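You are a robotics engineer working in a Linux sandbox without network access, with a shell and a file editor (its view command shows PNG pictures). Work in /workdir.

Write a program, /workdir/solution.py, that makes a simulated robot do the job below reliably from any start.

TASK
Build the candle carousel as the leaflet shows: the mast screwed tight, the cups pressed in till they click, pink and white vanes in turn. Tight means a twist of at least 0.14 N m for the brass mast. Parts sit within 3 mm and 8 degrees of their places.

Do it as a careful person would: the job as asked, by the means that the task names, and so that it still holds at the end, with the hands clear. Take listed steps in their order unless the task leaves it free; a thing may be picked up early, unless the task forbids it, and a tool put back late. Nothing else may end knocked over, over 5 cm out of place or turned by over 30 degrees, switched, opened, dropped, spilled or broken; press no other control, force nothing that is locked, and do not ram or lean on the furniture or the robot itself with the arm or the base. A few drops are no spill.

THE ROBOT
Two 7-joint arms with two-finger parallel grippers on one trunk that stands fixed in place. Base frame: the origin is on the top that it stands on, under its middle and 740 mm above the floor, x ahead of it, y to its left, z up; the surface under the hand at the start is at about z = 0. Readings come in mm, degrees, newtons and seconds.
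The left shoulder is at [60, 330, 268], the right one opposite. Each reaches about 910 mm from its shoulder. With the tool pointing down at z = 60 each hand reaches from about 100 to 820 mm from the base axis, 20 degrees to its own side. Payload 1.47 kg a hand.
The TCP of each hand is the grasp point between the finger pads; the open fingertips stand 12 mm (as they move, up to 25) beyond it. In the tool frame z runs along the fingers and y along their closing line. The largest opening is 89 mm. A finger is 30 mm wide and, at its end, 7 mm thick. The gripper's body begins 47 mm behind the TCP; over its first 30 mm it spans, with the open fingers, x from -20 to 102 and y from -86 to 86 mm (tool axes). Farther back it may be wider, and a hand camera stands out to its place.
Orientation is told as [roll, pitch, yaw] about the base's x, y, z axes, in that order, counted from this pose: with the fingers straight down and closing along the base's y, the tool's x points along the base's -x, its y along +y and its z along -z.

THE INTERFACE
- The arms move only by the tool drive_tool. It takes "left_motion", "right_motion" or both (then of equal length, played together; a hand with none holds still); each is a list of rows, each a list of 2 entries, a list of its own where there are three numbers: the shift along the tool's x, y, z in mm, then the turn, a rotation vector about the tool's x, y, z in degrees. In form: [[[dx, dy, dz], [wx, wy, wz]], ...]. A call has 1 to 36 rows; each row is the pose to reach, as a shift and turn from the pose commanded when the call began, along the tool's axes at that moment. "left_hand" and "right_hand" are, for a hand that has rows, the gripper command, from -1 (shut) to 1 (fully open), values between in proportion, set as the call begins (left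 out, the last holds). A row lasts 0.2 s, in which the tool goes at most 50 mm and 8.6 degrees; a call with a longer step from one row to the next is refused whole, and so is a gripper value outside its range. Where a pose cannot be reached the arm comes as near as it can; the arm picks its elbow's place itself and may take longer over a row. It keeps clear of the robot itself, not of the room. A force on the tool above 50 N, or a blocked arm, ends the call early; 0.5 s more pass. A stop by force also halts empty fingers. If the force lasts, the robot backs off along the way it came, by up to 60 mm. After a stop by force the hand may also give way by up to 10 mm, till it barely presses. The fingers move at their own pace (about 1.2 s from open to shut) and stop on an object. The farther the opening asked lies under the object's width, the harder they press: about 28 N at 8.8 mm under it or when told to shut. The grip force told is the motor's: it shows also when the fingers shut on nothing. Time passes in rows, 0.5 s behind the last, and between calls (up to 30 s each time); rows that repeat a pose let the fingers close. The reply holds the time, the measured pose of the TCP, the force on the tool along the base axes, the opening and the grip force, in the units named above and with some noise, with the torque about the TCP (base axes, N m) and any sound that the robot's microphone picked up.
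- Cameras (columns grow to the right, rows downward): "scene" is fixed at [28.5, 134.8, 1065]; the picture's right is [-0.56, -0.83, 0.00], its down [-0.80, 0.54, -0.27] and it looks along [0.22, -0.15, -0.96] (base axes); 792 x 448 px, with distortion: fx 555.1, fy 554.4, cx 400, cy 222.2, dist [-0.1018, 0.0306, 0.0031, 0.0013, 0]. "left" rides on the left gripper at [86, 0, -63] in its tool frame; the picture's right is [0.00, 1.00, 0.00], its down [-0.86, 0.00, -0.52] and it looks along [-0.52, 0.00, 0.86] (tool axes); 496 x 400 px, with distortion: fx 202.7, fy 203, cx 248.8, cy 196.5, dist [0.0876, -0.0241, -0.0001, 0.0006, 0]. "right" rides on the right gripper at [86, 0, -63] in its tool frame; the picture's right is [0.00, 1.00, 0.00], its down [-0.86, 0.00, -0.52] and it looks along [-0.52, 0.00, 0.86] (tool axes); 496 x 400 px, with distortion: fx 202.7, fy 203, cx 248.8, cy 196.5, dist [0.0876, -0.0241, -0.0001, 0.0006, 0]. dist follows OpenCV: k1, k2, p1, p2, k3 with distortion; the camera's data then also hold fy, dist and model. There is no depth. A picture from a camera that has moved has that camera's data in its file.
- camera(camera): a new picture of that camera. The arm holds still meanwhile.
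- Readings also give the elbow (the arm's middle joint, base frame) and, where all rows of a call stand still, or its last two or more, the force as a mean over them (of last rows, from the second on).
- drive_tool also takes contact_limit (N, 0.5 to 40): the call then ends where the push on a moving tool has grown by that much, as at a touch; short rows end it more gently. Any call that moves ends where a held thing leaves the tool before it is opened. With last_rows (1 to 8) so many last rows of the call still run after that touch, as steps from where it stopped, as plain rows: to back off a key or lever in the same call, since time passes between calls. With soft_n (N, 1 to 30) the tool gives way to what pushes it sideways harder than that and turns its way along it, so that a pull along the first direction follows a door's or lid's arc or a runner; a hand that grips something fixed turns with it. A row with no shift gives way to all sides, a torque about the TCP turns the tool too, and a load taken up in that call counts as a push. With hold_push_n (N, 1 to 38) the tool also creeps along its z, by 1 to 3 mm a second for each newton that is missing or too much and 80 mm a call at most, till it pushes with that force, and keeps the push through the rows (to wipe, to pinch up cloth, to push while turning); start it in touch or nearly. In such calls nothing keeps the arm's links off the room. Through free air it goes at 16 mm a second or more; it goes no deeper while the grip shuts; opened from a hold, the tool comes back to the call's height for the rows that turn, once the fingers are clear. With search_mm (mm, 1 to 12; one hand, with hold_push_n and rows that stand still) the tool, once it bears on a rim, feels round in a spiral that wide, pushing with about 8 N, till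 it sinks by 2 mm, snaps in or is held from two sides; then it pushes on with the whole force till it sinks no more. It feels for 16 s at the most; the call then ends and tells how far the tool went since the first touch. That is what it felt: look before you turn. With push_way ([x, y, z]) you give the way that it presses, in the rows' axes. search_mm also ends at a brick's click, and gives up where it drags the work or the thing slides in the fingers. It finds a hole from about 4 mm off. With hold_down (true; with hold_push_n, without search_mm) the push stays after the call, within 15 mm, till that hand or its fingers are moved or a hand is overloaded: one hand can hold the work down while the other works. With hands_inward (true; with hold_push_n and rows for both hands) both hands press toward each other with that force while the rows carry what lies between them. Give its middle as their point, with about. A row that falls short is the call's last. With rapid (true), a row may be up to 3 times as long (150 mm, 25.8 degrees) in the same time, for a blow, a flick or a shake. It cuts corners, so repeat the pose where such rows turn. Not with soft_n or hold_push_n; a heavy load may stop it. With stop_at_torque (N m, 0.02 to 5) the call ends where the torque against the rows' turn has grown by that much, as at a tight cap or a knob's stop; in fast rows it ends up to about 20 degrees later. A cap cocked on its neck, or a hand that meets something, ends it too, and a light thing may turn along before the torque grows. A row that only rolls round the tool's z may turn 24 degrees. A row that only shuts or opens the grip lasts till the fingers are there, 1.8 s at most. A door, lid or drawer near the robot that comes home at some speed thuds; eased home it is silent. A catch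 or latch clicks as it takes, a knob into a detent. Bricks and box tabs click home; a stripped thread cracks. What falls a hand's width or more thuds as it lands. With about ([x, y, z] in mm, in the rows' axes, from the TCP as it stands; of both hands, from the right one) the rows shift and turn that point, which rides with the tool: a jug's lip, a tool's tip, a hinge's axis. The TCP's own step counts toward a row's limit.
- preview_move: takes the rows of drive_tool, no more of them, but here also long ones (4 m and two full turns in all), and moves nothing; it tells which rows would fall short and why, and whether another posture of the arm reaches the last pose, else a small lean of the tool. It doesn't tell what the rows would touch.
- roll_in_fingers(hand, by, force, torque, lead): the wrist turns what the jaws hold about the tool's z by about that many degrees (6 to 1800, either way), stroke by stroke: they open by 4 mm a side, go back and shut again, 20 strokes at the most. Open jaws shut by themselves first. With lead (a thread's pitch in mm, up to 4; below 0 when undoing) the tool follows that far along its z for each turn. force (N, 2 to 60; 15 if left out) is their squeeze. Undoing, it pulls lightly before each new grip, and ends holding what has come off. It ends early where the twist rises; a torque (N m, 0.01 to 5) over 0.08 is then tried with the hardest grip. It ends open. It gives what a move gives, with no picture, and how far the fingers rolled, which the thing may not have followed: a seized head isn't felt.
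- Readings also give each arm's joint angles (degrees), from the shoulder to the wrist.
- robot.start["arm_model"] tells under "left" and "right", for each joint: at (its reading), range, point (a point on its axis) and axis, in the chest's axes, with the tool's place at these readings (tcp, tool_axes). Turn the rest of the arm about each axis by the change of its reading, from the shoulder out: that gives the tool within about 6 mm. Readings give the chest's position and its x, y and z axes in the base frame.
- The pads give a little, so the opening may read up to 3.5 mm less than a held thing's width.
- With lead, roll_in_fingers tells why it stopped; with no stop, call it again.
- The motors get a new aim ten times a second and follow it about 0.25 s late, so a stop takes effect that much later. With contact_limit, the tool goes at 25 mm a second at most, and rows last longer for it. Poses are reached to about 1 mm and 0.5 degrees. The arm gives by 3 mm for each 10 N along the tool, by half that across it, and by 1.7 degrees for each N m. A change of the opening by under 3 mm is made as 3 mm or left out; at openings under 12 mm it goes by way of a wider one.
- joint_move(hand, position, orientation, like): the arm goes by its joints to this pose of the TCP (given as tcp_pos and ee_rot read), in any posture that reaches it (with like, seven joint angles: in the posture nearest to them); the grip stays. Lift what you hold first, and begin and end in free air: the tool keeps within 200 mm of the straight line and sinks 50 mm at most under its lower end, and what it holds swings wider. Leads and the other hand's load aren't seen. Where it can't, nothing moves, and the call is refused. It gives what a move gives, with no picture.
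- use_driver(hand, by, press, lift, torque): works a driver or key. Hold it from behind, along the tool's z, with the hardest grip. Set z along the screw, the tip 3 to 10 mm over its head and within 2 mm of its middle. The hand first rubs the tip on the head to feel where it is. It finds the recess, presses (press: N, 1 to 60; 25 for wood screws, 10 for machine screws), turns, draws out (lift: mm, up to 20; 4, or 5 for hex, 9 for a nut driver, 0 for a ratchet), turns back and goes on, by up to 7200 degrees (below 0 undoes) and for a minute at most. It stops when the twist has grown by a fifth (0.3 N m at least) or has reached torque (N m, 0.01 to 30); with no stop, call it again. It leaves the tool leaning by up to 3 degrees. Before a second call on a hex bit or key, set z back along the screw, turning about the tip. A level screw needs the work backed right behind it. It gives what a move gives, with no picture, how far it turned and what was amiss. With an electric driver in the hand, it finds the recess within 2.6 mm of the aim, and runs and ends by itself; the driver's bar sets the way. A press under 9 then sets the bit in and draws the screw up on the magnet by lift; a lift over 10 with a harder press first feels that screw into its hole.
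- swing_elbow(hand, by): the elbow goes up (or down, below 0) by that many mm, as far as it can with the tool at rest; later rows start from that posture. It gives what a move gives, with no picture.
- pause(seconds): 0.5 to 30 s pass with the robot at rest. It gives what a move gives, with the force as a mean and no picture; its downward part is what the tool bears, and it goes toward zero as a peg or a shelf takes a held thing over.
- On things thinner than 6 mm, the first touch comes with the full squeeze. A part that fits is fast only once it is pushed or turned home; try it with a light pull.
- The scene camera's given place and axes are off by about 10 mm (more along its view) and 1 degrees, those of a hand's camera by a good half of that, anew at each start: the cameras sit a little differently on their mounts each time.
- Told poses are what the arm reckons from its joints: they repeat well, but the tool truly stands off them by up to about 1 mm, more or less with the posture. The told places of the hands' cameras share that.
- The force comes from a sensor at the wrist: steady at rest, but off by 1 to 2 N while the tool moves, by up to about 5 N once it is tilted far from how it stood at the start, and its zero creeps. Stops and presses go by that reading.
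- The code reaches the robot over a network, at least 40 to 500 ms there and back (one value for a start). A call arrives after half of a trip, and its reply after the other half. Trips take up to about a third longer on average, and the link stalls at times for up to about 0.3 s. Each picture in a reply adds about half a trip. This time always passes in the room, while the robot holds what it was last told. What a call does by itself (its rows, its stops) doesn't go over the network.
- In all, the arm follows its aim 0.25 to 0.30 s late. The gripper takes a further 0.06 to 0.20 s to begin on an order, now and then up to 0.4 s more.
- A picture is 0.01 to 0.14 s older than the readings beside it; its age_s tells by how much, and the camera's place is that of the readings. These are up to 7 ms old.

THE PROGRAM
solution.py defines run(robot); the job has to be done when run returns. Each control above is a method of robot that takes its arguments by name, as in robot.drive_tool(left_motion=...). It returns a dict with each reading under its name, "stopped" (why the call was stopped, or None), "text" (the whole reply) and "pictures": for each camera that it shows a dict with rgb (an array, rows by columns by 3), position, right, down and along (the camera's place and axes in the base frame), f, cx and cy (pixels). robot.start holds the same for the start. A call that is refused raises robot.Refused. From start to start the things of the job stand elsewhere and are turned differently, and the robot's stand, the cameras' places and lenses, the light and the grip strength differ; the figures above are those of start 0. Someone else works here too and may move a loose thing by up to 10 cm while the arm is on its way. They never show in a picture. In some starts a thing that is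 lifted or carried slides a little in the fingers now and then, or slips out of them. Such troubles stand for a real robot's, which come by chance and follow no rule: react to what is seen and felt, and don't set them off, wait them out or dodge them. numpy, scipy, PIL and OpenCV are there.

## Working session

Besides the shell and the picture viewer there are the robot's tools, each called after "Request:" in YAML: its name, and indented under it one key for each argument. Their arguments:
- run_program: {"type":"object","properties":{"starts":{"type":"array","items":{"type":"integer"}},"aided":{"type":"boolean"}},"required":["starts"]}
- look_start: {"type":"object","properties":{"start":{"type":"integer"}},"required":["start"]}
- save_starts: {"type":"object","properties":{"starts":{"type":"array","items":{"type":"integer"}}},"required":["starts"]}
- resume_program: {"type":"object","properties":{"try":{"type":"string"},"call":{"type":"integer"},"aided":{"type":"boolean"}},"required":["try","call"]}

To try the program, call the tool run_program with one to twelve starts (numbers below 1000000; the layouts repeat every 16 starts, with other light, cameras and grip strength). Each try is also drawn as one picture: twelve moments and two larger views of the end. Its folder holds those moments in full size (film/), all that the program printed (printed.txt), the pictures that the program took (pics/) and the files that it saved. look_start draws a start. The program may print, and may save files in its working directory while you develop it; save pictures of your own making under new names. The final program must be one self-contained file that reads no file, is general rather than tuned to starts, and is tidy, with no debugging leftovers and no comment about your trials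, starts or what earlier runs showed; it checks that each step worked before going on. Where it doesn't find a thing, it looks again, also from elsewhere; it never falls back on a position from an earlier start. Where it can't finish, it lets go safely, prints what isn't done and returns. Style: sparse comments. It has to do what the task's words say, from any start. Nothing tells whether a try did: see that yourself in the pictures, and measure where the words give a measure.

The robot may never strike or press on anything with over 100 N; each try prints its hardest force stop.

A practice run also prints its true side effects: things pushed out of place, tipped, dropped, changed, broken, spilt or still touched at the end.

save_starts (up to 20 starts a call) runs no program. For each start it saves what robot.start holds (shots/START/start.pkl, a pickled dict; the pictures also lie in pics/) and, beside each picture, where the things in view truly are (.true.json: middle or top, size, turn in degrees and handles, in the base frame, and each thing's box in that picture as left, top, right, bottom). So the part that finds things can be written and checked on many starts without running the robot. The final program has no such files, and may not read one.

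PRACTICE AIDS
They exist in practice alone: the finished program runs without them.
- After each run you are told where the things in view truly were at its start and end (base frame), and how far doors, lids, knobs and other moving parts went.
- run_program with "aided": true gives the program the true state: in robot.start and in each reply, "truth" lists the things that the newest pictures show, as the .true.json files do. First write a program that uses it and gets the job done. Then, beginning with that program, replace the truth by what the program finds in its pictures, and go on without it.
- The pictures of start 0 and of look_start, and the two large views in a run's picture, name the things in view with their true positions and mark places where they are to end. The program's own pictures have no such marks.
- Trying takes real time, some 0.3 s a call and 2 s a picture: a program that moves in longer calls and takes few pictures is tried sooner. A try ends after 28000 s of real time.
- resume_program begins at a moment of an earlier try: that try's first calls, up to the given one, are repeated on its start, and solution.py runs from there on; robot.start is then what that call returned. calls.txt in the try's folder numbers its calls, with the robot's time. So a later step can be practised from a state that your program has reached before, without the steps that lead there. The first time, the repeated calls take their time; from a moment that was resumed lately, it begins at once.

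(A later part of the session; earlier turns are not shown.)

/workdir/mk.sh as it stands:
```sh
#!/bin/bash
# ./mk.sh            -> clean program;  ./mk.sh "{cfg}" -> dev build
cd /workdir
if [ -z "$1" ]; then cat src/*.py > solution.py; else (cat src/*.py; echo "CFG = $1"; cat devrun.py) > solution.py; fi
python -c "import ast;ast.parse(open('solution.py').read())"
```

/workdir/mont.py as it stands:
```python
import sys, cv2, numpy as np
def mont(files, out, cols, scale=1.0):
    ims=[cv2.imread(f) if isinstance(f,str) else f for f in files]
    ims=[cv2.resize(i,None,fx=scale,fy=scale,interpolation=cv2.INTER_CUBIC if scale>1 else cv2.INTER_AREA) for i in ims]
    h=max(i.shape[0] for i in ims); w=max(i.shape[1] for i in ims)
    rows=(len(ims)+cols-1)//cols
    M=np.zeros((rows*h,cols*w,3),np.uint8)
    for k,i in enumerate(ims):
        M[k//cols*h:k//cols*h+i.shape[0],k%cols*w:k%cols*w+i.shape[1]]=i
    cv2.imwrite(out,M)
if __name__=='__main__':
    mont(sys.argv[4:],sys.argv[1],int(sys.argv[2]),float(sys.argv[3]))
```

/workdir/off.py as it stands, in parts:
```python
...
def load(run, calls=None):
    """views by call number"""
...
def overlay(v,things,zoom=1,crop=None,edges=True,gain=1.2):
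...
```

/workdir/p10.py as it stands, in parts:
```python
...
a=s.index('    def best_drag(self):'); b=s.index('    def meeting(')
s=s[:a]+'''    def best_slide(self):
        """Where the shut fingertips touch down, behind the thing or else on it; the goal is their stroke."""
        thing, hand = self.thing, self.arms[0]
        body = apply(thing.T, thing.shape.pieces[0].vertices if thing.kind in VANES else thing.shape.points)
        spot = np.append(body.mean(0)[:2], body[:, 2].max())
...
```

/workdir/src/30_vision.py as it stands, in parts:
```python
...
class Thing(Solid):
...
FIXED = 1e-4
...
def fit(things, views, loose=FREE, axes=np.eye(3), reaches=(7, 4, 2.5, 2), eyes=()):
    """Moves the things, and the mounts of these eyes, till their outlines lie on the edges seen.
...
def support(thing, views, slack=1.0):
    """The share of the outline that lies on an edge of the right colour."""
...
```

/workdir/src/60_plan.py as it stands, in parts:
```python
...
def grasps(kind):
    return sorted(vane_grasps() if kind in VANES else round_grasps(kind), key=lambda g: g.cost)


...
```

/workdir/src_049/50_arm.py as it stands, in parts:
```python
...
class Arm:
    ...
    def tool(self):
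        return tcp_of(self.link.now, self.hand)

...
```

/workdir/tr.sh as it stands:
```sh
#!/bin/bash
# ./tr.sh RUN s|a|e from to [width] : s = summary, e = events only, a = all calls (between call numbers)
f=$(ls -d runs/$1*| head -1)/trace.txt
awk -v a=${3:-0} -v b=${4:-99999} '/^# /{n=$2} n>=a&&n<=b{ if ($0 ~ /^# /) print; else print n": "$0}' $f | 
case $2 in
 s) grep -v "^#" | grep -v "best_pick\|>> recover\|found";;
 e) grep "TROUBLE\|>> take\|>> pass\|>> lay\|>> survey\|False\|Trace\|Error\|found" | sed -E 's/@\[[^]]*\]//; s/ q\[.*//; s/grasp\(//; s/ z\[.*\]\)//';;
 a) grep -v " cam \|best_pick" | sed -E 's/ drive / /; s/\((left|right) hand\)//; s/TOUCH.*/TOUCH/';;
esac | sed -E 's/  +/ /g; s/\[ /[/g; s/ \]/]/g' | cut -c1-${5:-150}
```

```bash
cd /workdir && ./tr.sh 051_start45 s 544 802 170 | grep -v "in_place\|track base" | head -40; ./mk.sh "{}"
```

```text
598: track cup@[134.1 541.2 12.2] t47 y-17 q0.70 True TRUE [-0.1 0.8 -0.2] t47 y-158
598: >> take cup@[134.1 541.2 12.2] t47 y-17 q0.70 choice(9.1 left grasp(w19.4 z[-0.3 -0.3 -0.9] y[0.7 -0.7 0.]) tilt28 q[-94 -14 2 168 38 44 -95]) 
604: track cup@[134. 541.1 12.1] t48 y-17 q0.75 True TRUE [0. 0.9 -0.1] t47 y-158
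612: grip [-0.2 -0.2 0.9] [-0. 0.1 0.] chg 0.9/0.0 q0.67 TRUE [0.6 0.6 -1.4] t47 y-160
612: >> put left choice(2.4 left tilt25 q[21 -14 2 166 35 44 40])
618: grip [-1.4 -0.3 -1.8] [-0. 0.1 0.] chg 3.0/0.0 q0.49 TRUE [-0.5 -0.1 -1.3] t2 y-149
620: grip [-1.4 -0.5 -1.7] [-0. 0.1 0.] chg 0.3/0.0 q0.47 TRUE [-0.6 0. -1.3] t2 y-149
627: sink cup aim [-0. -0.] at [0.8 0.2 11.3] miss cam [1. 1.]
629: grip [-1.9 -0.7 -2.9] [-0. 0.1 0.] chg 1.3/0.0 q0.43 TRUE [-0.4 0.8 -1.1] t5 y-152
630: !! TROUBLE in put the cup left the fingers
630: ==== step at call 630 mount a cup cpu 35
630: >> survey
679: track cup@[180.9 144.9 14.8] t112 y151 q0.80 True TRUE [0.1 1.1 -0.8] t111 y-178
679: >> slide cup@[180.9 144.9 14.8] t112 y151 q0.80 choice(1.2 left tilt20 q[75 -7 -1 163 -28 38 -34])
691: track cup@[186.9 168.4 14.3] t109 y145 q0.83 True TRUE [0.1 1.6 -1.3] t111 y162
691: >> take cup@[186.9 168.4 14.3] t109 y145 q0.83 choice(28.2 left grasp(w9.4 z[-0.7 -0.4 0.6] y[0.5 -0.9 -0.]) tilt22 q[72 -13 -2 167 -27 43 -6]) 
694: track cup@[186.9 168.3 14.3] t110 y144 q0.87 True TRUE [0.1 1.7 -1.3] t111 y162
702: grip [-0.2 -0. -0.4] [-0. -0. -0.] chg 0.5/0.0 q0.21 TRUE [-0.3 1.3 0.] t111 y162
702: >> pass_over left grasp(w19.4 z[-0. -0. -1.] y[0. 1. 0.])
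705: grip [0.3 0. -0.1] [-0. -0. -0.] chg 0.6/0.0 q0.46 TRUE [0.6 -1.2 -0.1] t66 y39
722: grip [0.3 0.3 0.3] [0.3 -0. 0.2] chg 0.3/0.4 q0.61 TRUE [-0.4 -0.4 -0.1] t66 y38
727: >> put right choice(2.6 right tilt0 q[70 25 0 115 0 40 99])
730: grip [0.3 0.5 -0.1] [0.3 -0. 0.2] chg 0.4/0.0 q0.70 TRUE [0.4 -0.6 -0.3] t2 y112
732: grip [0.3 0.6 -0.3] [0.3 -0. 0.2] chg 0.3/0.0 q0.60 TRUE [-0.1 -1. 0.3] t2 y112
740: sink cup aim [0. -0.] at [0.6 -0.5 0.8] IN cam [-1. 0.]
746: ==== step at call 746 mount a candle cpu 58
760: track candle@[287. 290.6 43.] t0 y3 q0.58 True TRUE [0. 0.4 -4.] t0 y-98
760: >> take candle@[287. 290.6 43.] t0 y3 q0.58 choice(1.3 left grasp(w13 z[-0. -0. -1.] y[0.9 0.5 0.]) tilt0 q[10 -33 0 175 0 37 133]) 
768: track candle@[286.8 290.5 43.] t0 y3 q0.61 True TRUE [0.2 0.5 -4.] t0 y-98
776: grip [-0.1 0.2 2.1] [0. -0.1 -0.] chg 1.5/0.0 q0.39 TRUE [0.4 0.4 -6.2] t1 y-98
776: >> put left choice(0.0 left tilt0 q[47 -7 0 150 0 37 138])
780: grip [-0.1 0.4 2.] [0. -0.1 -0.] chg 0.1/0.0 q0.45 TRUE [0.4 0.3 -6.1] t1 y-129
780: track cup@[305.6 66.9 26.] t0 y31 q0.67 True 
782: grip [-0.1 0.4 1.9] [0. -0.1 -0.] chg 0.1/0.0 q0.51 TRUE [0.1 0.1 -5.4] t0 y-129
782: track cup@[305.6 67.1 26.] t0 y31 q0.75 True 
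790: sink candle aim [0. 0.] at [-0.4 -0. 1.2] IN cam [-0. 1.]
802: ==== step at call 802 mount a candle cpu 65
```

Request:
run_program:
  starts: [18,19,20,21]
  aided: true

```text
start 18: the program ran to its end; ended at 2873 s after 1626 calls; force stops 0; side effects: none; picture: runs/052_start18/film.png
truly, at the start (base frame, mm): carousel base middle [383.0, 442.0, 17.0], turned -9.0 degrees; toadstool deck middle [446.0, 754.0, 28.0], turned -87.0 degrees; red chime candle middle [343.0, 770.0, 39.0], turned -87.0 degrees; red chime candle middle [345.0, 730.0, 39.0], turned -87.0 degrees; red chime candle middle [347.0, 690.0, 39.0], turned -87.0 degrees; red chime candle middle [349.0, 650.0, 39.0], turned -87.0 degrees; rotor hub middle [195.0, 199.0, 34.0], turned 134.0 degrees; pink vane middle [199.0, 338.0, 8.0], turned -134.0 degrees; white vane middle [184.0, 534.0, 12.0], turned 162.0 degrees; pink vane middle [558.0, 117.0, 9.0], turned -123.0 degrees; white vane middle [407.0, 38.0, 15.0], turned -160.0 degrees; pink vane middle [520.0, 334.0, 8.0], turned 100.0 degrees; white vane middle [532.0, 83.0, 21.0], turned -55.0 degrees; brass mast middle [457.0, 666.0, 92.0], turned -87.0 degrees; brass candle cup middle [88.0, 635.0, 13.0], turned -96.0 degrees; brass candle cup middle [124.0, 479.0, 13.0], turned 172.0 degrees
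truly, at the end (base frame, mm): carousel base middle [385.0, 439.0, 17.0], turned -29.0 degrees; toadstool deck middle [385.0, 439.0, 68.0], turned -177.0 degrees; red chime candle middle [440.0, 456.0, 62.0], turned 122.0 degrees; red chime candle middle [329.0, 423.0, 62.0], turned -63.0 degrees; red chime candle middle [401.0, 384.0, 62.0], turned 78.0 degrees; red chime candle middle [368.0, 495.0, 62.0], turned -128.0 degrees; rotor hub middle [385.0, 439.0, 192.0], turned -152.0 degrees; pink vane middle [331.0, 412.0, 204.0], turned -152.0 degrees; white vane middle [438.0, 468.0, 203.0], turned 28.0 degrees; pink vane middle [387.0, 500.0, 203.0], turned 88.0 degrees; white vane middle [382.0, 379.0, 204.0], turned -93.0 degrees; pink vane middle [436.0, 407.0, 203.0], turned -32.0 degrees; white vane middle [334.0, 472.0, 203.0], turned 148.0 degrees; brass candle cup middle [329.0, 423.0, 26.0], turned 90.0 degrees; brass candle cup middle [401.0, 384.0, 26.0], turned 63.0 degrees; brass candle cup middle [440.0, 456.0, 26.0], turned -28.0 degrees
Setback: the white vane does not go in.
Setback: the white vane does not go in.
Setback: the white vane does not go in.
Setback: the fingertips did not touch down by the pink vane.
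Setback: the pink vane has to be taken afresh.
Setback: the pink vane left the fingers.
The carousel is built.
calls 1626 pics 291 cpu 320 left 0

start 19: the program ran to its end; ended at 2187 s after 1016 calls; force stops 0; side effects: none; picture: runs/052_start19/film.png
truly, at the start (base frame, mm): carousel base middle [413.0, 22.0, 17.0], turned -175.0 degrees; toadstool deck middle [436.0, 292.0, 28.0], turned -92.0 degrees; red chime candle middle [335.0, 317.0, 39.0], turned -92.0 degrees; red chime candle middle [334.0, 277.0, 39.0], turned -92.0 degrees; red chime candle middle [333.0, 237.0, 39.0], turned -92.0 degrees; red chime candle middle [331.0, 197.0, 39.0], turned -92.0 degrees; rotor hub middle [553.0, -287.0, 34.0], turned 104.0 degrees; pink vane middle [416.0, -275.0, 24.0], turned -169.0 degrees; white vane middle [598.0, -212.0, 8.0], turned -21.0 degrees; pink vane middle [244.0, -320.0, 16.0], turned -134.0 degrees; white vane middle [213.0, -95.0, 12.0], turned -144.0 degrees; pink vane middle [331.0, -201.0, 20.0], turned 52.0 degrees; white vane middle [333.0, -344.0, 8.0], turned -128.0 degrees; brass mast middle [440.0, 204.0, 92.0], turned -92.0 degrees; brass candle cup middle [291.0, 405.0, 13.0], turned 56.0 degrees; brass candle cup middle [225.0, -6.0, 13.0], turned -47.0 degrees
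truly, at the end (base frame, mm): carousel base middle [412.0, 21.0, 17.0], turned 160.0 degrees; toadstool deck middle [412.0, 21.0, 68.0], turned -168.0 degrees; red chime candle middle [388.0, 73.0, 62.0], turned -45.0 degrees; red chime candle middle [465.0, 46.0, 62.0], turned -74.0 degrees; red chime candle middle [436.0, -31.0, 62.0], turned 139.0 degrees; red chime candle middle [359.0, -3.0, 62.0], turned 163.0 degrees; rotor hub middle [412.0, 20.0, 192.0], turned 127.0 degrees; pink vane middle [351.0, 13.0, 202.0], turned -173.0 degrees; white vane middle [471.0, 27.0, 205.0], turned 7.0 degrees; pink vane middle [435.0, 76.0, 205.0], turned 67.0 degrees; white vane middle [375.0, 68.0, 204.0], turned 127.0 degrees; pink vane middle [448.0, -28.0, 202.0], turned -53.0 degrees; white vane middle [387.0, -36.0, 201.0], turned -113.0 degrees; brass candle cup middle [465.0, 45.0, 26.0], turned -137.0 degrees; brass candle cup middle [388.0, 74.0, 26.0], turned -124.0 degrees; brass candle cup middle [436.0, -32.0, 26.0], turned -62.0 degrees
Setback: the carousel is not where it was.
Setback: the carousel is not where it was.
The carousel is built.
calls 1016 pics 182 cpu 170 left 0

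start 20: the program ran to its end; ended at 2037 s after 1152 calls; force stops 0; side effects: none; picture: runs/052_start20/film.png
truly, at the start (base frame, mm): carousel base middle [357.0, -55.0, 17.0], turned -90.0 degrees; toadstool deck middle [272.0, 320.0, 16.0], turned -57.0 degrees; red chime candle middle [331.0, 237.0, 39.0], turned -90.0 degrees; red chime candle middle [331.0, 197.0, 39.0], turned -90.0 degrees; red chime candle middle [331.0, 157.0, 39.0], turned -90.0 degrees; red chime candle middle [331.0, 117.0, 39.0], turned -90.0 degrees; rotor hub middle [298.0, -306.0, 46.0], turned 75.0 degrees; pink vane middle [478.0, -332.0, 16.0], turned 92.0 degrees; white vane middle [483.0, -71.0, 8.0], turned 86.0 degrees; pink vane middle [342.0, -201.0, 22.0], turned 49.0 degrees; white vane middle [470.0, -255.0, 15.0], turned -32.0 degrees; pink vane middle [241.0, -461.0, 12.0], turned 177.0 degrees; white vane middle [241.0, -132.0, 15.0], turned 6.0 degrees; brass mast middle [439.0, 127.0, 92.0], turned -90.0 degrees; brass candle cup middle [225.0, 33.0, 13.0], turned 110.0 degrees; brass candle cup middle [189.0, -117.0, 13.0], turned -2.0 degrees
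truly, at the end (base frame, mm): carousel base middle [351.0, -49.0, 17.0], turned -140.0 degrees; toadstool deck middle [352.0, -49.0, 68.0], turned -111.0 degrees; red chime candle middle [409.0, -54.0, 62.0], turned -126.0 degrees; red chime candle middle [346.0, -106.0, 62.0], turned 57.0 degrees; red chime candle middle [357.0, 9.0, 62.0], turned -123.0 degrees; red chime candle middle [294.0, -44.0, 62.0], turned -80.0 degrees; rotor hub middle [351.0, -49.0, 192.0], turned -127.0 degrees; pink vane middle [386.0, 0.0, 204.0], turned 54.0 degrees; white vane middle [326.0, 7.0, 202.0], turned 113.0 degrees; pink vane middle [374.0, -104.0, 204.0], turned -67.0 degrees; white vane middle [313.0, -97.0, 202.0], turned -128.0 degrees; pink vane middle [290.0, -41.0, 201.0], turned 173.0 degrees; white vane middle [410.0, -56.0, 205.0], turned -7.0 degrees; brass candle cup middle [356.0, 9.0, 26.0], turned 161.0 degrees; brass candle cup middle [346.0, -107.0, 26.0], turned 150.0 degrees; brass candle cup middle [294.0, -44.0, 26.0], turned 102.0 degrees
Setback: the deck has been moved.
Setback: the cup does not click.
Setback: the cup does not click.
Setback: the cup does not click.
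The carousel is built.
calls 1152 pics 211 cpu 245 left 0

start 21: the program ran to its end; ended at 1947 s after 1039 calls; force stops 0; side effects: none; picture: runs/052_start21/film.png
truly, at the start (base frame, mm): carousel base middle [357.0, 45.0, 17.0], turned -90.0 degrees; toadstool deck middle [452.0, 319.0, 28.0], turned -91.0 degrees; red chime candle middle [350.0, 342.0, 39.0], turned -91.0 degrees; red chime candle middle [350.0, 302.0, 39.0], turned -91.0 degrees; red chime candle middle [349.0, 262.0, 39.0], turned -91.0 degrees; red chime candle middle [349.0, 222.0, 39.0], turned -91.0 degrees; rotor hub middle [300.0, -313.0, 46.0], turned 96.0 degrees; pink vane middle [498.0, -173.0, 31.0], turned -93.0 degrees; white vane middle [313.0, -103.0, 14.0], turned 166.0 degrees; pink vane middle [528.0, -379.0, 12.0], turned -72.0 degrees; white vane middle [152.0, -158.0, 8.0], turned -162.0 degrees; pink vane middle [506.0, -37.0, 8.0], turned 38.0 degrees; white vane middle [578.0, -304.0, 8.0], turned 17.0 degrees; brass mast middle [457.0, 231.0, 92.0], turned -91.0 degrees; brass candle cup middle [208.0, 105.0, 13.0], turned -72.0 degrees; brass candle cup middle [224.0, -59.0, 13.0], turned 83.0 degrees
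truly, at the end (base frame, mm): carousel base middle [355.0, 46.0, 17.0], turned -92.0 degrees; toadstool deck middle [356.0, 46.0, 68.0], turned -167.0 degrees; red chime candle middle [398.0, 85.0, 62.0], turned -34.0 degrees; red chime candle middle [313.0, 6.0, 62.0], turned 36.0 degrees; red chime candle middle [395.0, 3.0, 62.0], turned 133.0 degrees; red chime candle middle [316.0, 88.0, 62.0], turned -127.0 degrees; rotor hub middle [356.0, 47.0, 192.0], turned -35.0 degrees; pink vane middle [405.0, 13.0, 204.0], turned -35.0 degrees; white vane middle [411.0, 73.0, 202.0], turned 25.0 degrees; pink vane middle [361.0, 107.0, 201.0], turned 85.0 degrees; white vane middle [306.0, 82.0, 202.0], turned 145.0 degrees; pink vane middle [301.0, 21.0, 205.0], turned -155.0 degrees; white vane middle [351.0, -13.0, 205.0], turned -95.0 degrees; brass mast middle [355.0, 46.0, 102.0], turned -150.0 degrees; brass candle cup middle [398.0, 85.0, 26.0], turned 57.0 degrees; brass candle cup middle [313.0, 7.0, 26.0], turned -165.0 degrees
Setback: the cup does not click.
Setback: the left arm fell short.
The carousel is built.
calls 1039 pics 184 cpu 161 left 0
```

```bash
cd /workdir; for r in 052_start18 052_start19 052_start20 052_start21; do echo $r; ./tr.sh $r e | grep -B1 TROUBLE | grep -v "^--" | cut -c1-120; done
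```

```text
052_start18
630: >> pass_over left w12
753: !! TROUBLE in put the white vane does not go in
856: !! TROUBLE in put the white vane does not go in
957: !! TROUBLE in put the white vane does not go in
1233: >> pass_over right w12
1299: !! TROUBLE in slide the fingertips did not touch down by the pink vane
1368: >> lay_down right
1376: !! TROUBLE in step the pink vane has to be taken afresh
1443: >> pass_over right w12
1470: !! TROUBLE in put the pink vane left the fingers
052_start19
924: >> pass_over right w12
971: !! TROUBLE in put the carousel is not where it was
984: !! TROUBLE in put the carousel is not where it was
052_start20
133: >> take deck t0 y63 q0.67 choice(3.6 left w57.4 tilt41
136: !! TROUBLE in take the deck has been moved
364: >> take cup t0 y-29 q0.62 choice(8.1 left w19.4 tilt25
389: !! TROUBLE in put the cup does not click
407: !! TROUBLE in put the cup does not click
425: !! TROUBLE in put the cup does not click
052_start21
284: >> take cup t0 y3 q0.76 choice(8.6 left w19.4 tilt25
311: !! TROUBLE in put the cup does not click
566: >> take white vane t109 y165 q0.84 choice(18.7 left w12 tilt20
575: !! TROUBLE in take the left arm fell short
```

```bash
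cd /workdir && ./tr.sh 052_start20 a 376 446 170 | grep -v "contact=5\|track base"; ./tr.sh 052_start21 a 296 330 170 | grep -v "contact=5\|track base"
```

```text
# 376 L 11 t768 [286.6 -59. 108.1] [0 -25 71] F [-0.2 0.3 -0.6] g 19.2
377: grip [0.2 0.4 0.8] [0. 0.4 -0.] chg 0.3/0.0 q0.46 
379: grip [0.2 0.4 0.9] [0. 0.4 -0.] chg 0.1/0.0 q0.50 
# 385 L 15 contact=3 t778 [288.9 -60.4 57.2] [0 -24 72] F [-0.2 0.2 -0.9] g 19.2 stopped in row 9 : TOUCH
# 386 L 6 hold_pu=26 t780 [288.4 -61.5 50.7] [0 -25 73] F [-6.9 8.8 26.4] g 19.2
# 387 L 8 hold_pu=35 t782 [288.4 -61.5 50.7] [0 -25 73] F [-8.5 11.9 33.9] g 19.2
# 388 L 3 t783 [288.3 -61.4 51.] [0 -24 72] F [-3.4 2.6 9.9] g 19.2
# 389 L 3 t784 [288.3 -61.2 51.2] [0 -24 72] F [-1.9 -0.2 2.6] g 19.2
389: !! TROUBLE in put the cup does not click
389: >> recover
# 390 L 8 contact=8 t787 [289.2 -60.8 79.6] [0 -24 72] F [-0.1 0.4 -0.9] g 19.2
# 391 L 8 contact=8 t789 [288.5 -60.7 110.4] [0 -24 72] F [-0.1 0.4 -0.9] g 19.2
391: ==== step at call 391 mount a cup cpu 92
391: >> put left choice(2.0 left tilt25 q[68 25 -1 113 -18 62 -30])
# 392 L 2 t790 [288.4 -60.2 106.4] [0 -25 72] F [-0.2 0.3 -0.8] g 19.2
393: grip [1.9 0.5 4.4] [0. 0.4 -0.] chg 3.9/0.0 q0.43 
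395: grip [1.7 0.5 4.1] [0. 0.4 -0.] chg 0.4/0.0 q0.51 
# 401 L 15 contact=3 t800 [288.6 -60.1 56.6] [0 -25 72] F [-0.3 0.3 -0.9] g 19.2 stopped in row 7 : TOUCH
# 402 L 4 hold_pu=10 t801 [288.4 -60.2 50.7] [0 -25 72] F [-3.7 5.7 13.1] g 19.2
# 403 L 7 contact=3 t802 [288.4 -60.2 51.1] [0 -25 72] F [-0.9 1. 1.3] g 19.2 stopped in row 3 : TOUCH
# 404 L 6 hold_pu=26 t804 [288.4 -60.1 50.6] [0 -25 72] F [-6.5 8. 23.9] g 19.2
# 405 L 8 hold_pu=35 t806 [288.5 -60.2 50.6] [0 -25 72] F [-9.1 12.8 36.] g 19.2
# 406 L 3 t808 [288.4 -60. 50.9] [0 -24 72] F [-3.5 2.4 9.5] g 19.2
# 407 L 3 t809 [288.4 -59.8 51.1] [0 -24 72] F [-2.1 -0.8 2.] g 19.2
407: !! TROUBLE in put the cup does not click
407: >> recover
# 408 L 7 contact=8 t811 [289.2 -59.3 79.9] [0 -24 72] F [-0.3 0.2 -1.] g 19.2
# 409 L 8 contact=8 t813 [288.5 -59.8 110.6] [0 -24 72] F [-0.2 0.4 -0.9] g 19.2
409: ==== step at call 409 mount a cup cpu 93
409: >> put left choice(3.4 left tilt25 q[67 25 -1 114 -18 61 -30])
# 410 L 2 t814 [289.5 -59.3 103.2] [0 -25 72] F [-0.3 0.5 -1.] g 19.2
411: grip [1.6 0.7 3.9] [0. 0.4 -0.] chg 0.2/0.0 q0.43 
413: grip [1.8 0.8 4.3] [0. 0.4 -0.] chg 0.4/0.0 q0.49 
# 419 L 15 contact=3 t824 [288.6 -59.4 56.5] [0 -25 71] F [-0.4 0.2 -0.8] g 19.2 stopped in row 7 : TOUCH
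# 420 L 4 hold_pu=10 t825 [288.5 -59.8 50.8] [0 -25 72] F [-2.6 3.1 11.6] g 19.2
# 421 L 7 contact=3 t826 [288.5 -59.7 51.2] [0 -25 71] F [-0.8 0.8 1.7] g 19.2 stopped in row 3 : TOUCH
# 422 L 6 hold_pu=26 t828 [288.5 -59.8 50.7] [0 -25 72] F [-6.4 7.9 24.] g 19.2
# 423 L 8 hold_pu=35 t831 [288.5 -59.9 50.7] [0 -25 72] F [-7.5 12.8 35.9] g 19.2
# 424 L 3 t832 [288.5 -59.7 50.8] [0 -25 72] F [-2. 2.2 9.1] g 19.2
# 425 L 3 t833 [288.5 -59.6 51.2] [0 -25 71] F [-2. -0.4 2.5] g 19.2
425: !! TROUBLE in put the cup does not click
425: >> recover
# 426 L 8 contact=8 t835 [289.1 -58.3 79.7] [0 -25 72] F [-0.1 0.5 -0.9] g 19.2
# 427 L 8 contact=8 t838 [288.3 -59.7 110.6] [0 -25 72] F [-0.3 0.4 -0.9] g 19.2
427: >> lay_down left
# 428 L 6 t840 [219. 11.1 85.9] [0 -24 105] F [-0.1 0.1 -0.7] g 19.2
# 429 L 19 contact=3 t844 [218.9 10.6 37.1] [0 -25 105] F [-0.4 0.8 0.3] g 19.2 stopped in row 18 : TOUCH
# 430 L 2 left_ha=-0.18 t846 [218.9 10.7 37.] [0 -25 105] F [-0.1 0.6 -0.6] g 35.9
# 431 L 8 t848 [224.9 -13.7 91.5] [0 -25 105] F [0. 0.5 -0.7] g 35.9
431: ==== step at call 431 mount a cup cpu 94
431: >> survey
# 432 L 2 left_ha=1.0 t850 [224.9 -13.6 91.3] [0 -25 105] F [-0.1 0.4 -0.7] g 88.3
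# 433 L 8 t852 [224.8 -13.6 340.8] [0 -24 105] F [-0.3 0.3 -0.7] g 88.3
# 434 L joint 0 t854 [426.3 119.1 329.9] [-7 -11 155] F [-0.1 0.4 -0.6] g 88.3
# 435 L joint 0 t856 [522.1 362. 330.2] [-7 2 -157] F [-0.1 0.4 -0.4] g 88.3
# 436 L joint 0 t858 [458.6 632.1 339.4] [0 15 -109] F [-0.3 0.4 -0.5] g 88.3
# 437 L 3 t860 [457.3 633.8 262.7] [0 15 -109] F [-0.3 0.5 -0.6] g 88.3
# 439 L 6 t862 [430.4 440.3 263.2] [0 15 -135] F [-0.2 0.5 -0.7] g 88.3
# 441 L 6 t864 [412.5 257.2 263.4] [0 15 -161] F [-0.4 0.6 -0.6] g 88.3
# 443 L 3 t866 [412.5 257.8 339.8] [0 15 -161] F [-0.4 0.2 -0.6] g 88.3
# 444 L joint 0 t867 [382.2 301.4 337.8] [-4 9 173] F [-0.2 0.5 -0.5] g 88.3
# 445 L joint 0 t869 [347.4 332.3 336.6] [-1 5 145] F [-0.1 0.5 -0.5] g 88.3
# 446 L joint 0 t870 [310.6 350.5 336.7] [2 8 118] F [-0.1 0.6 -0.5] g 88.3
# 296 L 13 t659 [324.3 101.7 108.1] [0 -25 -123] F [0. -0.3 0.] g 18.5
297: grip [-0.2 0.5 -0.3] [-0. 0. 0.] chg 0.7/0.0 q0.60 
299: grip [-0.2 0.5 -0.3] [-0. 0. 0.] chg 0.0/0.0 q0.59 
# 305 L 15 contact=3 t670 [323.8 100.8 61.3] [0 -25 -123] F [-0.3 -0.8 0.2] g 18.5 stopped in row 6 : TOUCH
# 306 L 4 hold_pu=10 t671 [324.1 100.3 55.3] [0 -25 -123] F [-4.7 0.3 11.3] g 18.5
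# 307 L 7 contact=3 t672 [324.2 100.3 55.] [0 -25 -123] F [-0.4 -0.4 1.] g 18.5 stopped in row 2 : TOUCH
# 308 L 6 hold_pu=26 t674 [324.7 101.1 50.8] [0 -25 -123] F [-9.7 4.4 25.6] g 18.5
# 309 L 8 hold_pu=35 t677 [324.7 101.1 50.8] [0 -25 -124] F [-12.8 5.9 34.4] g 18.5
# 310 L 3 t678 [324.6 101. 50.9] [0 -25 -123] F [-3. 0.4 6.4] g 18.5
# 311 L 3 t679 [324.5 101. 50.9] [0 -25 -123] F [-0.9 -0.4 0.5] g 18.5
311: !! TROUBLE in put the cup does not click
311: >> recover
# 312 L 8 contact=8 t680 [324.5 101. 52.] [0 -25 -123] F [-0.2 -0.3 2.1] g 18.5 stopped in row 2 : TOUCH
# 313 L 8 contact=8 t683 [324.1 100.7 81.9] [0 -25 -123] F [-0.1 -0.4 0.2] g 18.5
# 314 L 8 contact=8 t685 [324.7 101.2 112.2] [0 -25 -123] F [-0.2 -0.4 -0.1] g 18.5
314: ==== step at call 314 mount a cup cpu 70
314: >> put left choice(1.7 left tilt25 q[55 -2 0 154 -49 34 -56])
# 315 L 4 t687 [324.6 101.6 199.4] [0 -25 -123] F [-0.2 -0.3 0.2] g 18.5
# 316 L 16 t691 [314.2 91.7 200.] [-4 -7 135] F [0.2 -0.5 -0.1] g 18.5
# 317 L 17 t696 [303.3 83.6 199.6] [0 -25 27] F [0. -0.3 0.1] g 18.5
# 318 L 5 t697 [302.3 84.1 108.] [0 -25 27] F [0. -0.3 0.] g 18.5
319: grip [1.3 -0.1 3.] [-0. 0. 0.] chg 3.7/0.0 q0.51 
321: grip [1.4 -0.5 3.1] [-0. 0. 0.] chg 0.3/0.0 q0.59 
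# 327 L 15 contact=3 t708 [303.4 82.4 58.2] [0 -25 28] F [0.6 -0.5 0.4] g 18.5 stopped in row 6 : TOUCH
# 328 L 4 hold_pu=10 t710 [303.2 82.5 51.7] [0 -25 28] F [-0.7 2.5 8.7] g 18.5
# 329 L 7 contact=3 t711 [303.1 82.5 51.9] [0 -25 28] F [-0.2 0.2 1.9] g 18.5 stopped in row 2 : TOUCH
# 330 L 6 hold_pu=26 t713 [303.3 82.3 50.8] [0 -25 28] F [-5.2 9.2 27.3] g 18.5 heard: snap
```

```bash
cd /workdir && ./tr.sh 052_start18 a 630 720 170 | grep -v "contact=5\|joint"
```

```text
630: grip [-0.4 0.2 -2.7] [-0. 0.2 0.] chg 2.6/0.0 q0.47 TRUE [-1. 0. -0.7] t90 y163
630: >> pass_over left grasp(w12 z[-0.5 -0. -0.9] y[0. 1. 0.])
# 631 L 7 t1133 [157.9 544.4 270.4] [-30 -4 -10] F [1.1 -0.7 -0.4] g 2.0
# 632 L 26 t1139 [244.9 302.6 368.] [16 16 -173] F [1. 0.1 0.2] g 2.0
# 633 L 24 t1145 [332.1 59.9 464.7] [-60 -3 23] F [2.6 -0.1 0.3] g 2.0
# 634 L 2 t1146 [309.3 72.2 465.4] [-60 -2 22] F [2.7 -0.2 0.] g 2.0
635: grip [-0.1 0.3 0.6] [-0. 0.2 0.] chg 3.3/0.0 q0.00 TRUE [0.9 -4.1 -3.8] t60 y-173
# 639 R 4 t1154 [349.4 -1.6 487.1] [-60 9 161] F [0.3 -0.4 -0.3] g 23.2
# 645 R 7 contact=4 t1160 [367.4 37.9 462.5] [-60 9 161] F [0.3 -0.7 -0.8] g 23.2
# 646 R 3 right_h=-1.0 t1161 [367.9 36.8 460.4] [-60 9 161] F [0.5 -3.4 -0.2] g 12.0
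# 647 L 2 left_ha=-0.68 t1163 [309.9 72.3 464.9] [-60 -2 22] F [2.6 -0.2 -0.2] g 14.0
# 648 L 7 t1165 [295.3 104.2 486.] [-60 -2 22] F [2.6 -0.5 0.] g 14.0
# 649 L 4 t1166 [270.7 159.6 520.5] [-60 -2 22] F [2.6 -0.4 0.] g 14.0
650: grip [-19.9 -1.6 -11.6] [0.3 0. -0.] chg 23.8/0.3 q0.08 TRUE [-21.7 -3.6 4.5] t60 y-173
# 651 L 4 t1168 [360.2 152.4 520.4] [-60 -2 22] F [2.4 -0.3 -0.1] g 14.0
654: >> put right choice(0.0 right tilt30 q[65 42 1 66 6 42 -13])
# 655 R 14 t1176 [367.2 379.5 299.3] [-1 30 -105] F [0.2 -0.2 0.1] g 12.0
656: grip [-19.9 -1.6 -11.6] [0.3 0. -0.] chg 0.0/0.0 q0.00 TRUE [-7.9 -21.5 1.5] t1 y-105
656: track hub@[383.7 438.7 191.7] t1 y75 q0.88 True TRUE [0.3 0.3 0.3] t1 y-165
658: grip [-19.9 -1.6 -11.6] [0.3 0. -0.] chg 0.0/0.0 q0.00 TRUE [-7.3 -20.9 1.5] t1 y-104
658: track hub@[383.8 438.9 191.7] t2 y75 q0.88 True TRUE [0.2 0.1 0.3] t1 y-165
# 664 R 18 contact=3 t1188 [366.5 380.2 232.4] [0 30 -105] F [0.2 -0.4 -0.2] g 12.0
# 665 R 11 t1191 [366.5 380.1 272.2] [0 30 -105] F [0.2 -0.3 -0.3] g 12.0
666: grip [-19.9 -1.6 -11.6] [0.3 0. -0.] chg 0.0/0.0 q0.00 TRUE [-7.3 -20.9 0.6] t1 y-105
666: track hub@[383.9 439. 191.7] t2 y75 q0.88 True TRUE [0.1 0. 0.3] t1 y-165
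# 672 R 17 contact=3 t1201 [366.6 379.9 233.7] [0 30 -104] F [0.2 -0.4 0.] g 12.0
# 673 R 11 t1204 [366.5 379.5 271.6] [0 30 -104] F [0.1 -0.4 -0.2] g 12.0
674: grip [-19.9 -1.6 -11.6] [0.3 0. -0.] chg 0.0/0.0 q0.00 TRUE [-7.2 -21.4 0.2] t1 y-104
674: track hub@[384. 439. 191.7] t2 y75 q0.88 True TRUE [0. -0. 0.3] t1 y-165
# 680 R 18 contact=3 t1213 [367.1 382.1 233.3] [0 30 -104] F [0.1 -0.4 -0.2] g 12.0
# 681 R 11 t1216 [366.5 382.1 272.4] [0 30 -105] F [0.3 -0.3 -0.5] g 12.0
682: grip [-19.9 -1.6 -11.6] [0.3 0. -0.] chg 0.0/0.0 q0.00 TRUE [-7.5 -21.1 0.4] t2 y-105
682: track hub@[383.5 438.9 191.7] t3 y75 q0.88 True TRUE [0.5 0.1 0.3] t1 y-165
# 688 R 18 contact=3 t1226 [365.6 378.2 232.5] [0 30 -105] F [0. -0.1 -0.1] g 12.0
# 689 R 11 t1229 [365.4 378.1 273.2] [0 30 -105] F [0.2 -0.4 -0.3] g 12.0
690: grip [-19.9 -1.6 -11.6] [0.3 0. -0.] chg 0.0/0.0 q0.00 TRUE [-7.4 -20.9 0.6] t1 y-105
690: track hub@[383.7 439.1 191.7] t3 y76 q0.88 True TRUE [0.3 -0.1 0.3] t1 y-165
# 696 R 18 contact=3 t1239 [368. 381.5 233.3] [0 30 -105] F [0.3 -0.3 -0.2] g 12.0
# 697 R 11 t1242 [368.6 380.9 273.4] [0 30 -104] F [0.3 -0.5 -0.3] g 12.0
698: grip [-19.9 -1.6 -11.6] [0.3 0. -0.] chg 0.0/0.0 q0.00 TRUE [-7.3 -20.7 0.4] t1 y-104
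698: track hub@[383.8 439. 191.7] t3 y76 q0.88 True TRUE [0.2 -0. 0.3] t1 y-165
# 704 R 18 contact=3 t1252 [367.5 383.7 233.3] [0 30 -105] F [0.1 -0.7 -0.2] g 12.0
# 705 R 11 t1254 [367.7 384. 271.5] [0 30 -104] F [0.2 -0.2 -0.4] g 12.0
706: grip [-19.9 -1.6 -11.6] [0.3 0. -0.] chg 0.0/0.0 q0.00 TRUE [-7.4 -20.8 0.3] t1 y-104
706: track hub@[383.9 439.1 191.7] t3 y76 q0.88 True TRUE [0.1 -0.1 0.3] t1 y-165
# 712 R 18 contact=3 t1264 [365. 380. 233.7] [0 30 -104] F [0.1 -0.5 0.] g 12.0
# 713 R 11 t1267 [364.8 379.9 272.5] [0 30 -104] F [0.2 -0.5 -0.3] g 12.0
714: grip [-19.9 -1.6 -11.6] [0.3 0. -0.] chg 0.0/0.0 q0.00 TRUE [-7.5 -20.8 0.3] t2 y-104
714: track hub@[383.7 438.9 191.7] t3 y76 q0.88 True TRUE [0.3 0.1 0.3] t1 y-165
# 720 R 18 contact=3 t1277 [367.6 378.2 234.1] [0 30 -104] F [0.1 -0.5 -0.1] g 12.0
```

```bash
cd /workdir && cat > t80.py <<'EOF'
exec(open('off.py').read())
SS,V=load('052_start18',range(630,660)); S=SS[654]; k=S['arms'][1]; g=grasps('white vane')[k[5]]; ims=[]
for c in (650,656,658):
    v=V[c]; a=Thing('held white vane',v.tool@inv(k[6])); b=Thing('held white vane',v.tool@inv(g.T))
    print(c,support(a,[v]),support(b,[v]),end=' '); fit([b],[v],(3,.3,3,FIXED,5,FIXED),v.tool[:3,:3]); print(b.quality,(inv(g.T)@inv(b.T)@v.tool)[:3,3])
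    im=overlay(v,[a],2,(b.centre,110)); im2=overlay(v,[b],2,(b.centre,110)); ims.append(np.vstack([im,im2]))
cv2.imwrite('v/a.png',np.hstack(ims))
EOF
python t80.py
```

```text
650 0.36092389686888715 0.3080342079776249 0.2478747582623683 [1.67 0.05 0.78]
656 0.061323465018043984 0.346181811689864 0.5726603262896494 [-2.94  0.08  1.23]
658 0.050647631853540195 0.25880720435902427 0.614381256452714 [-3.16  0.06  0.87]
```

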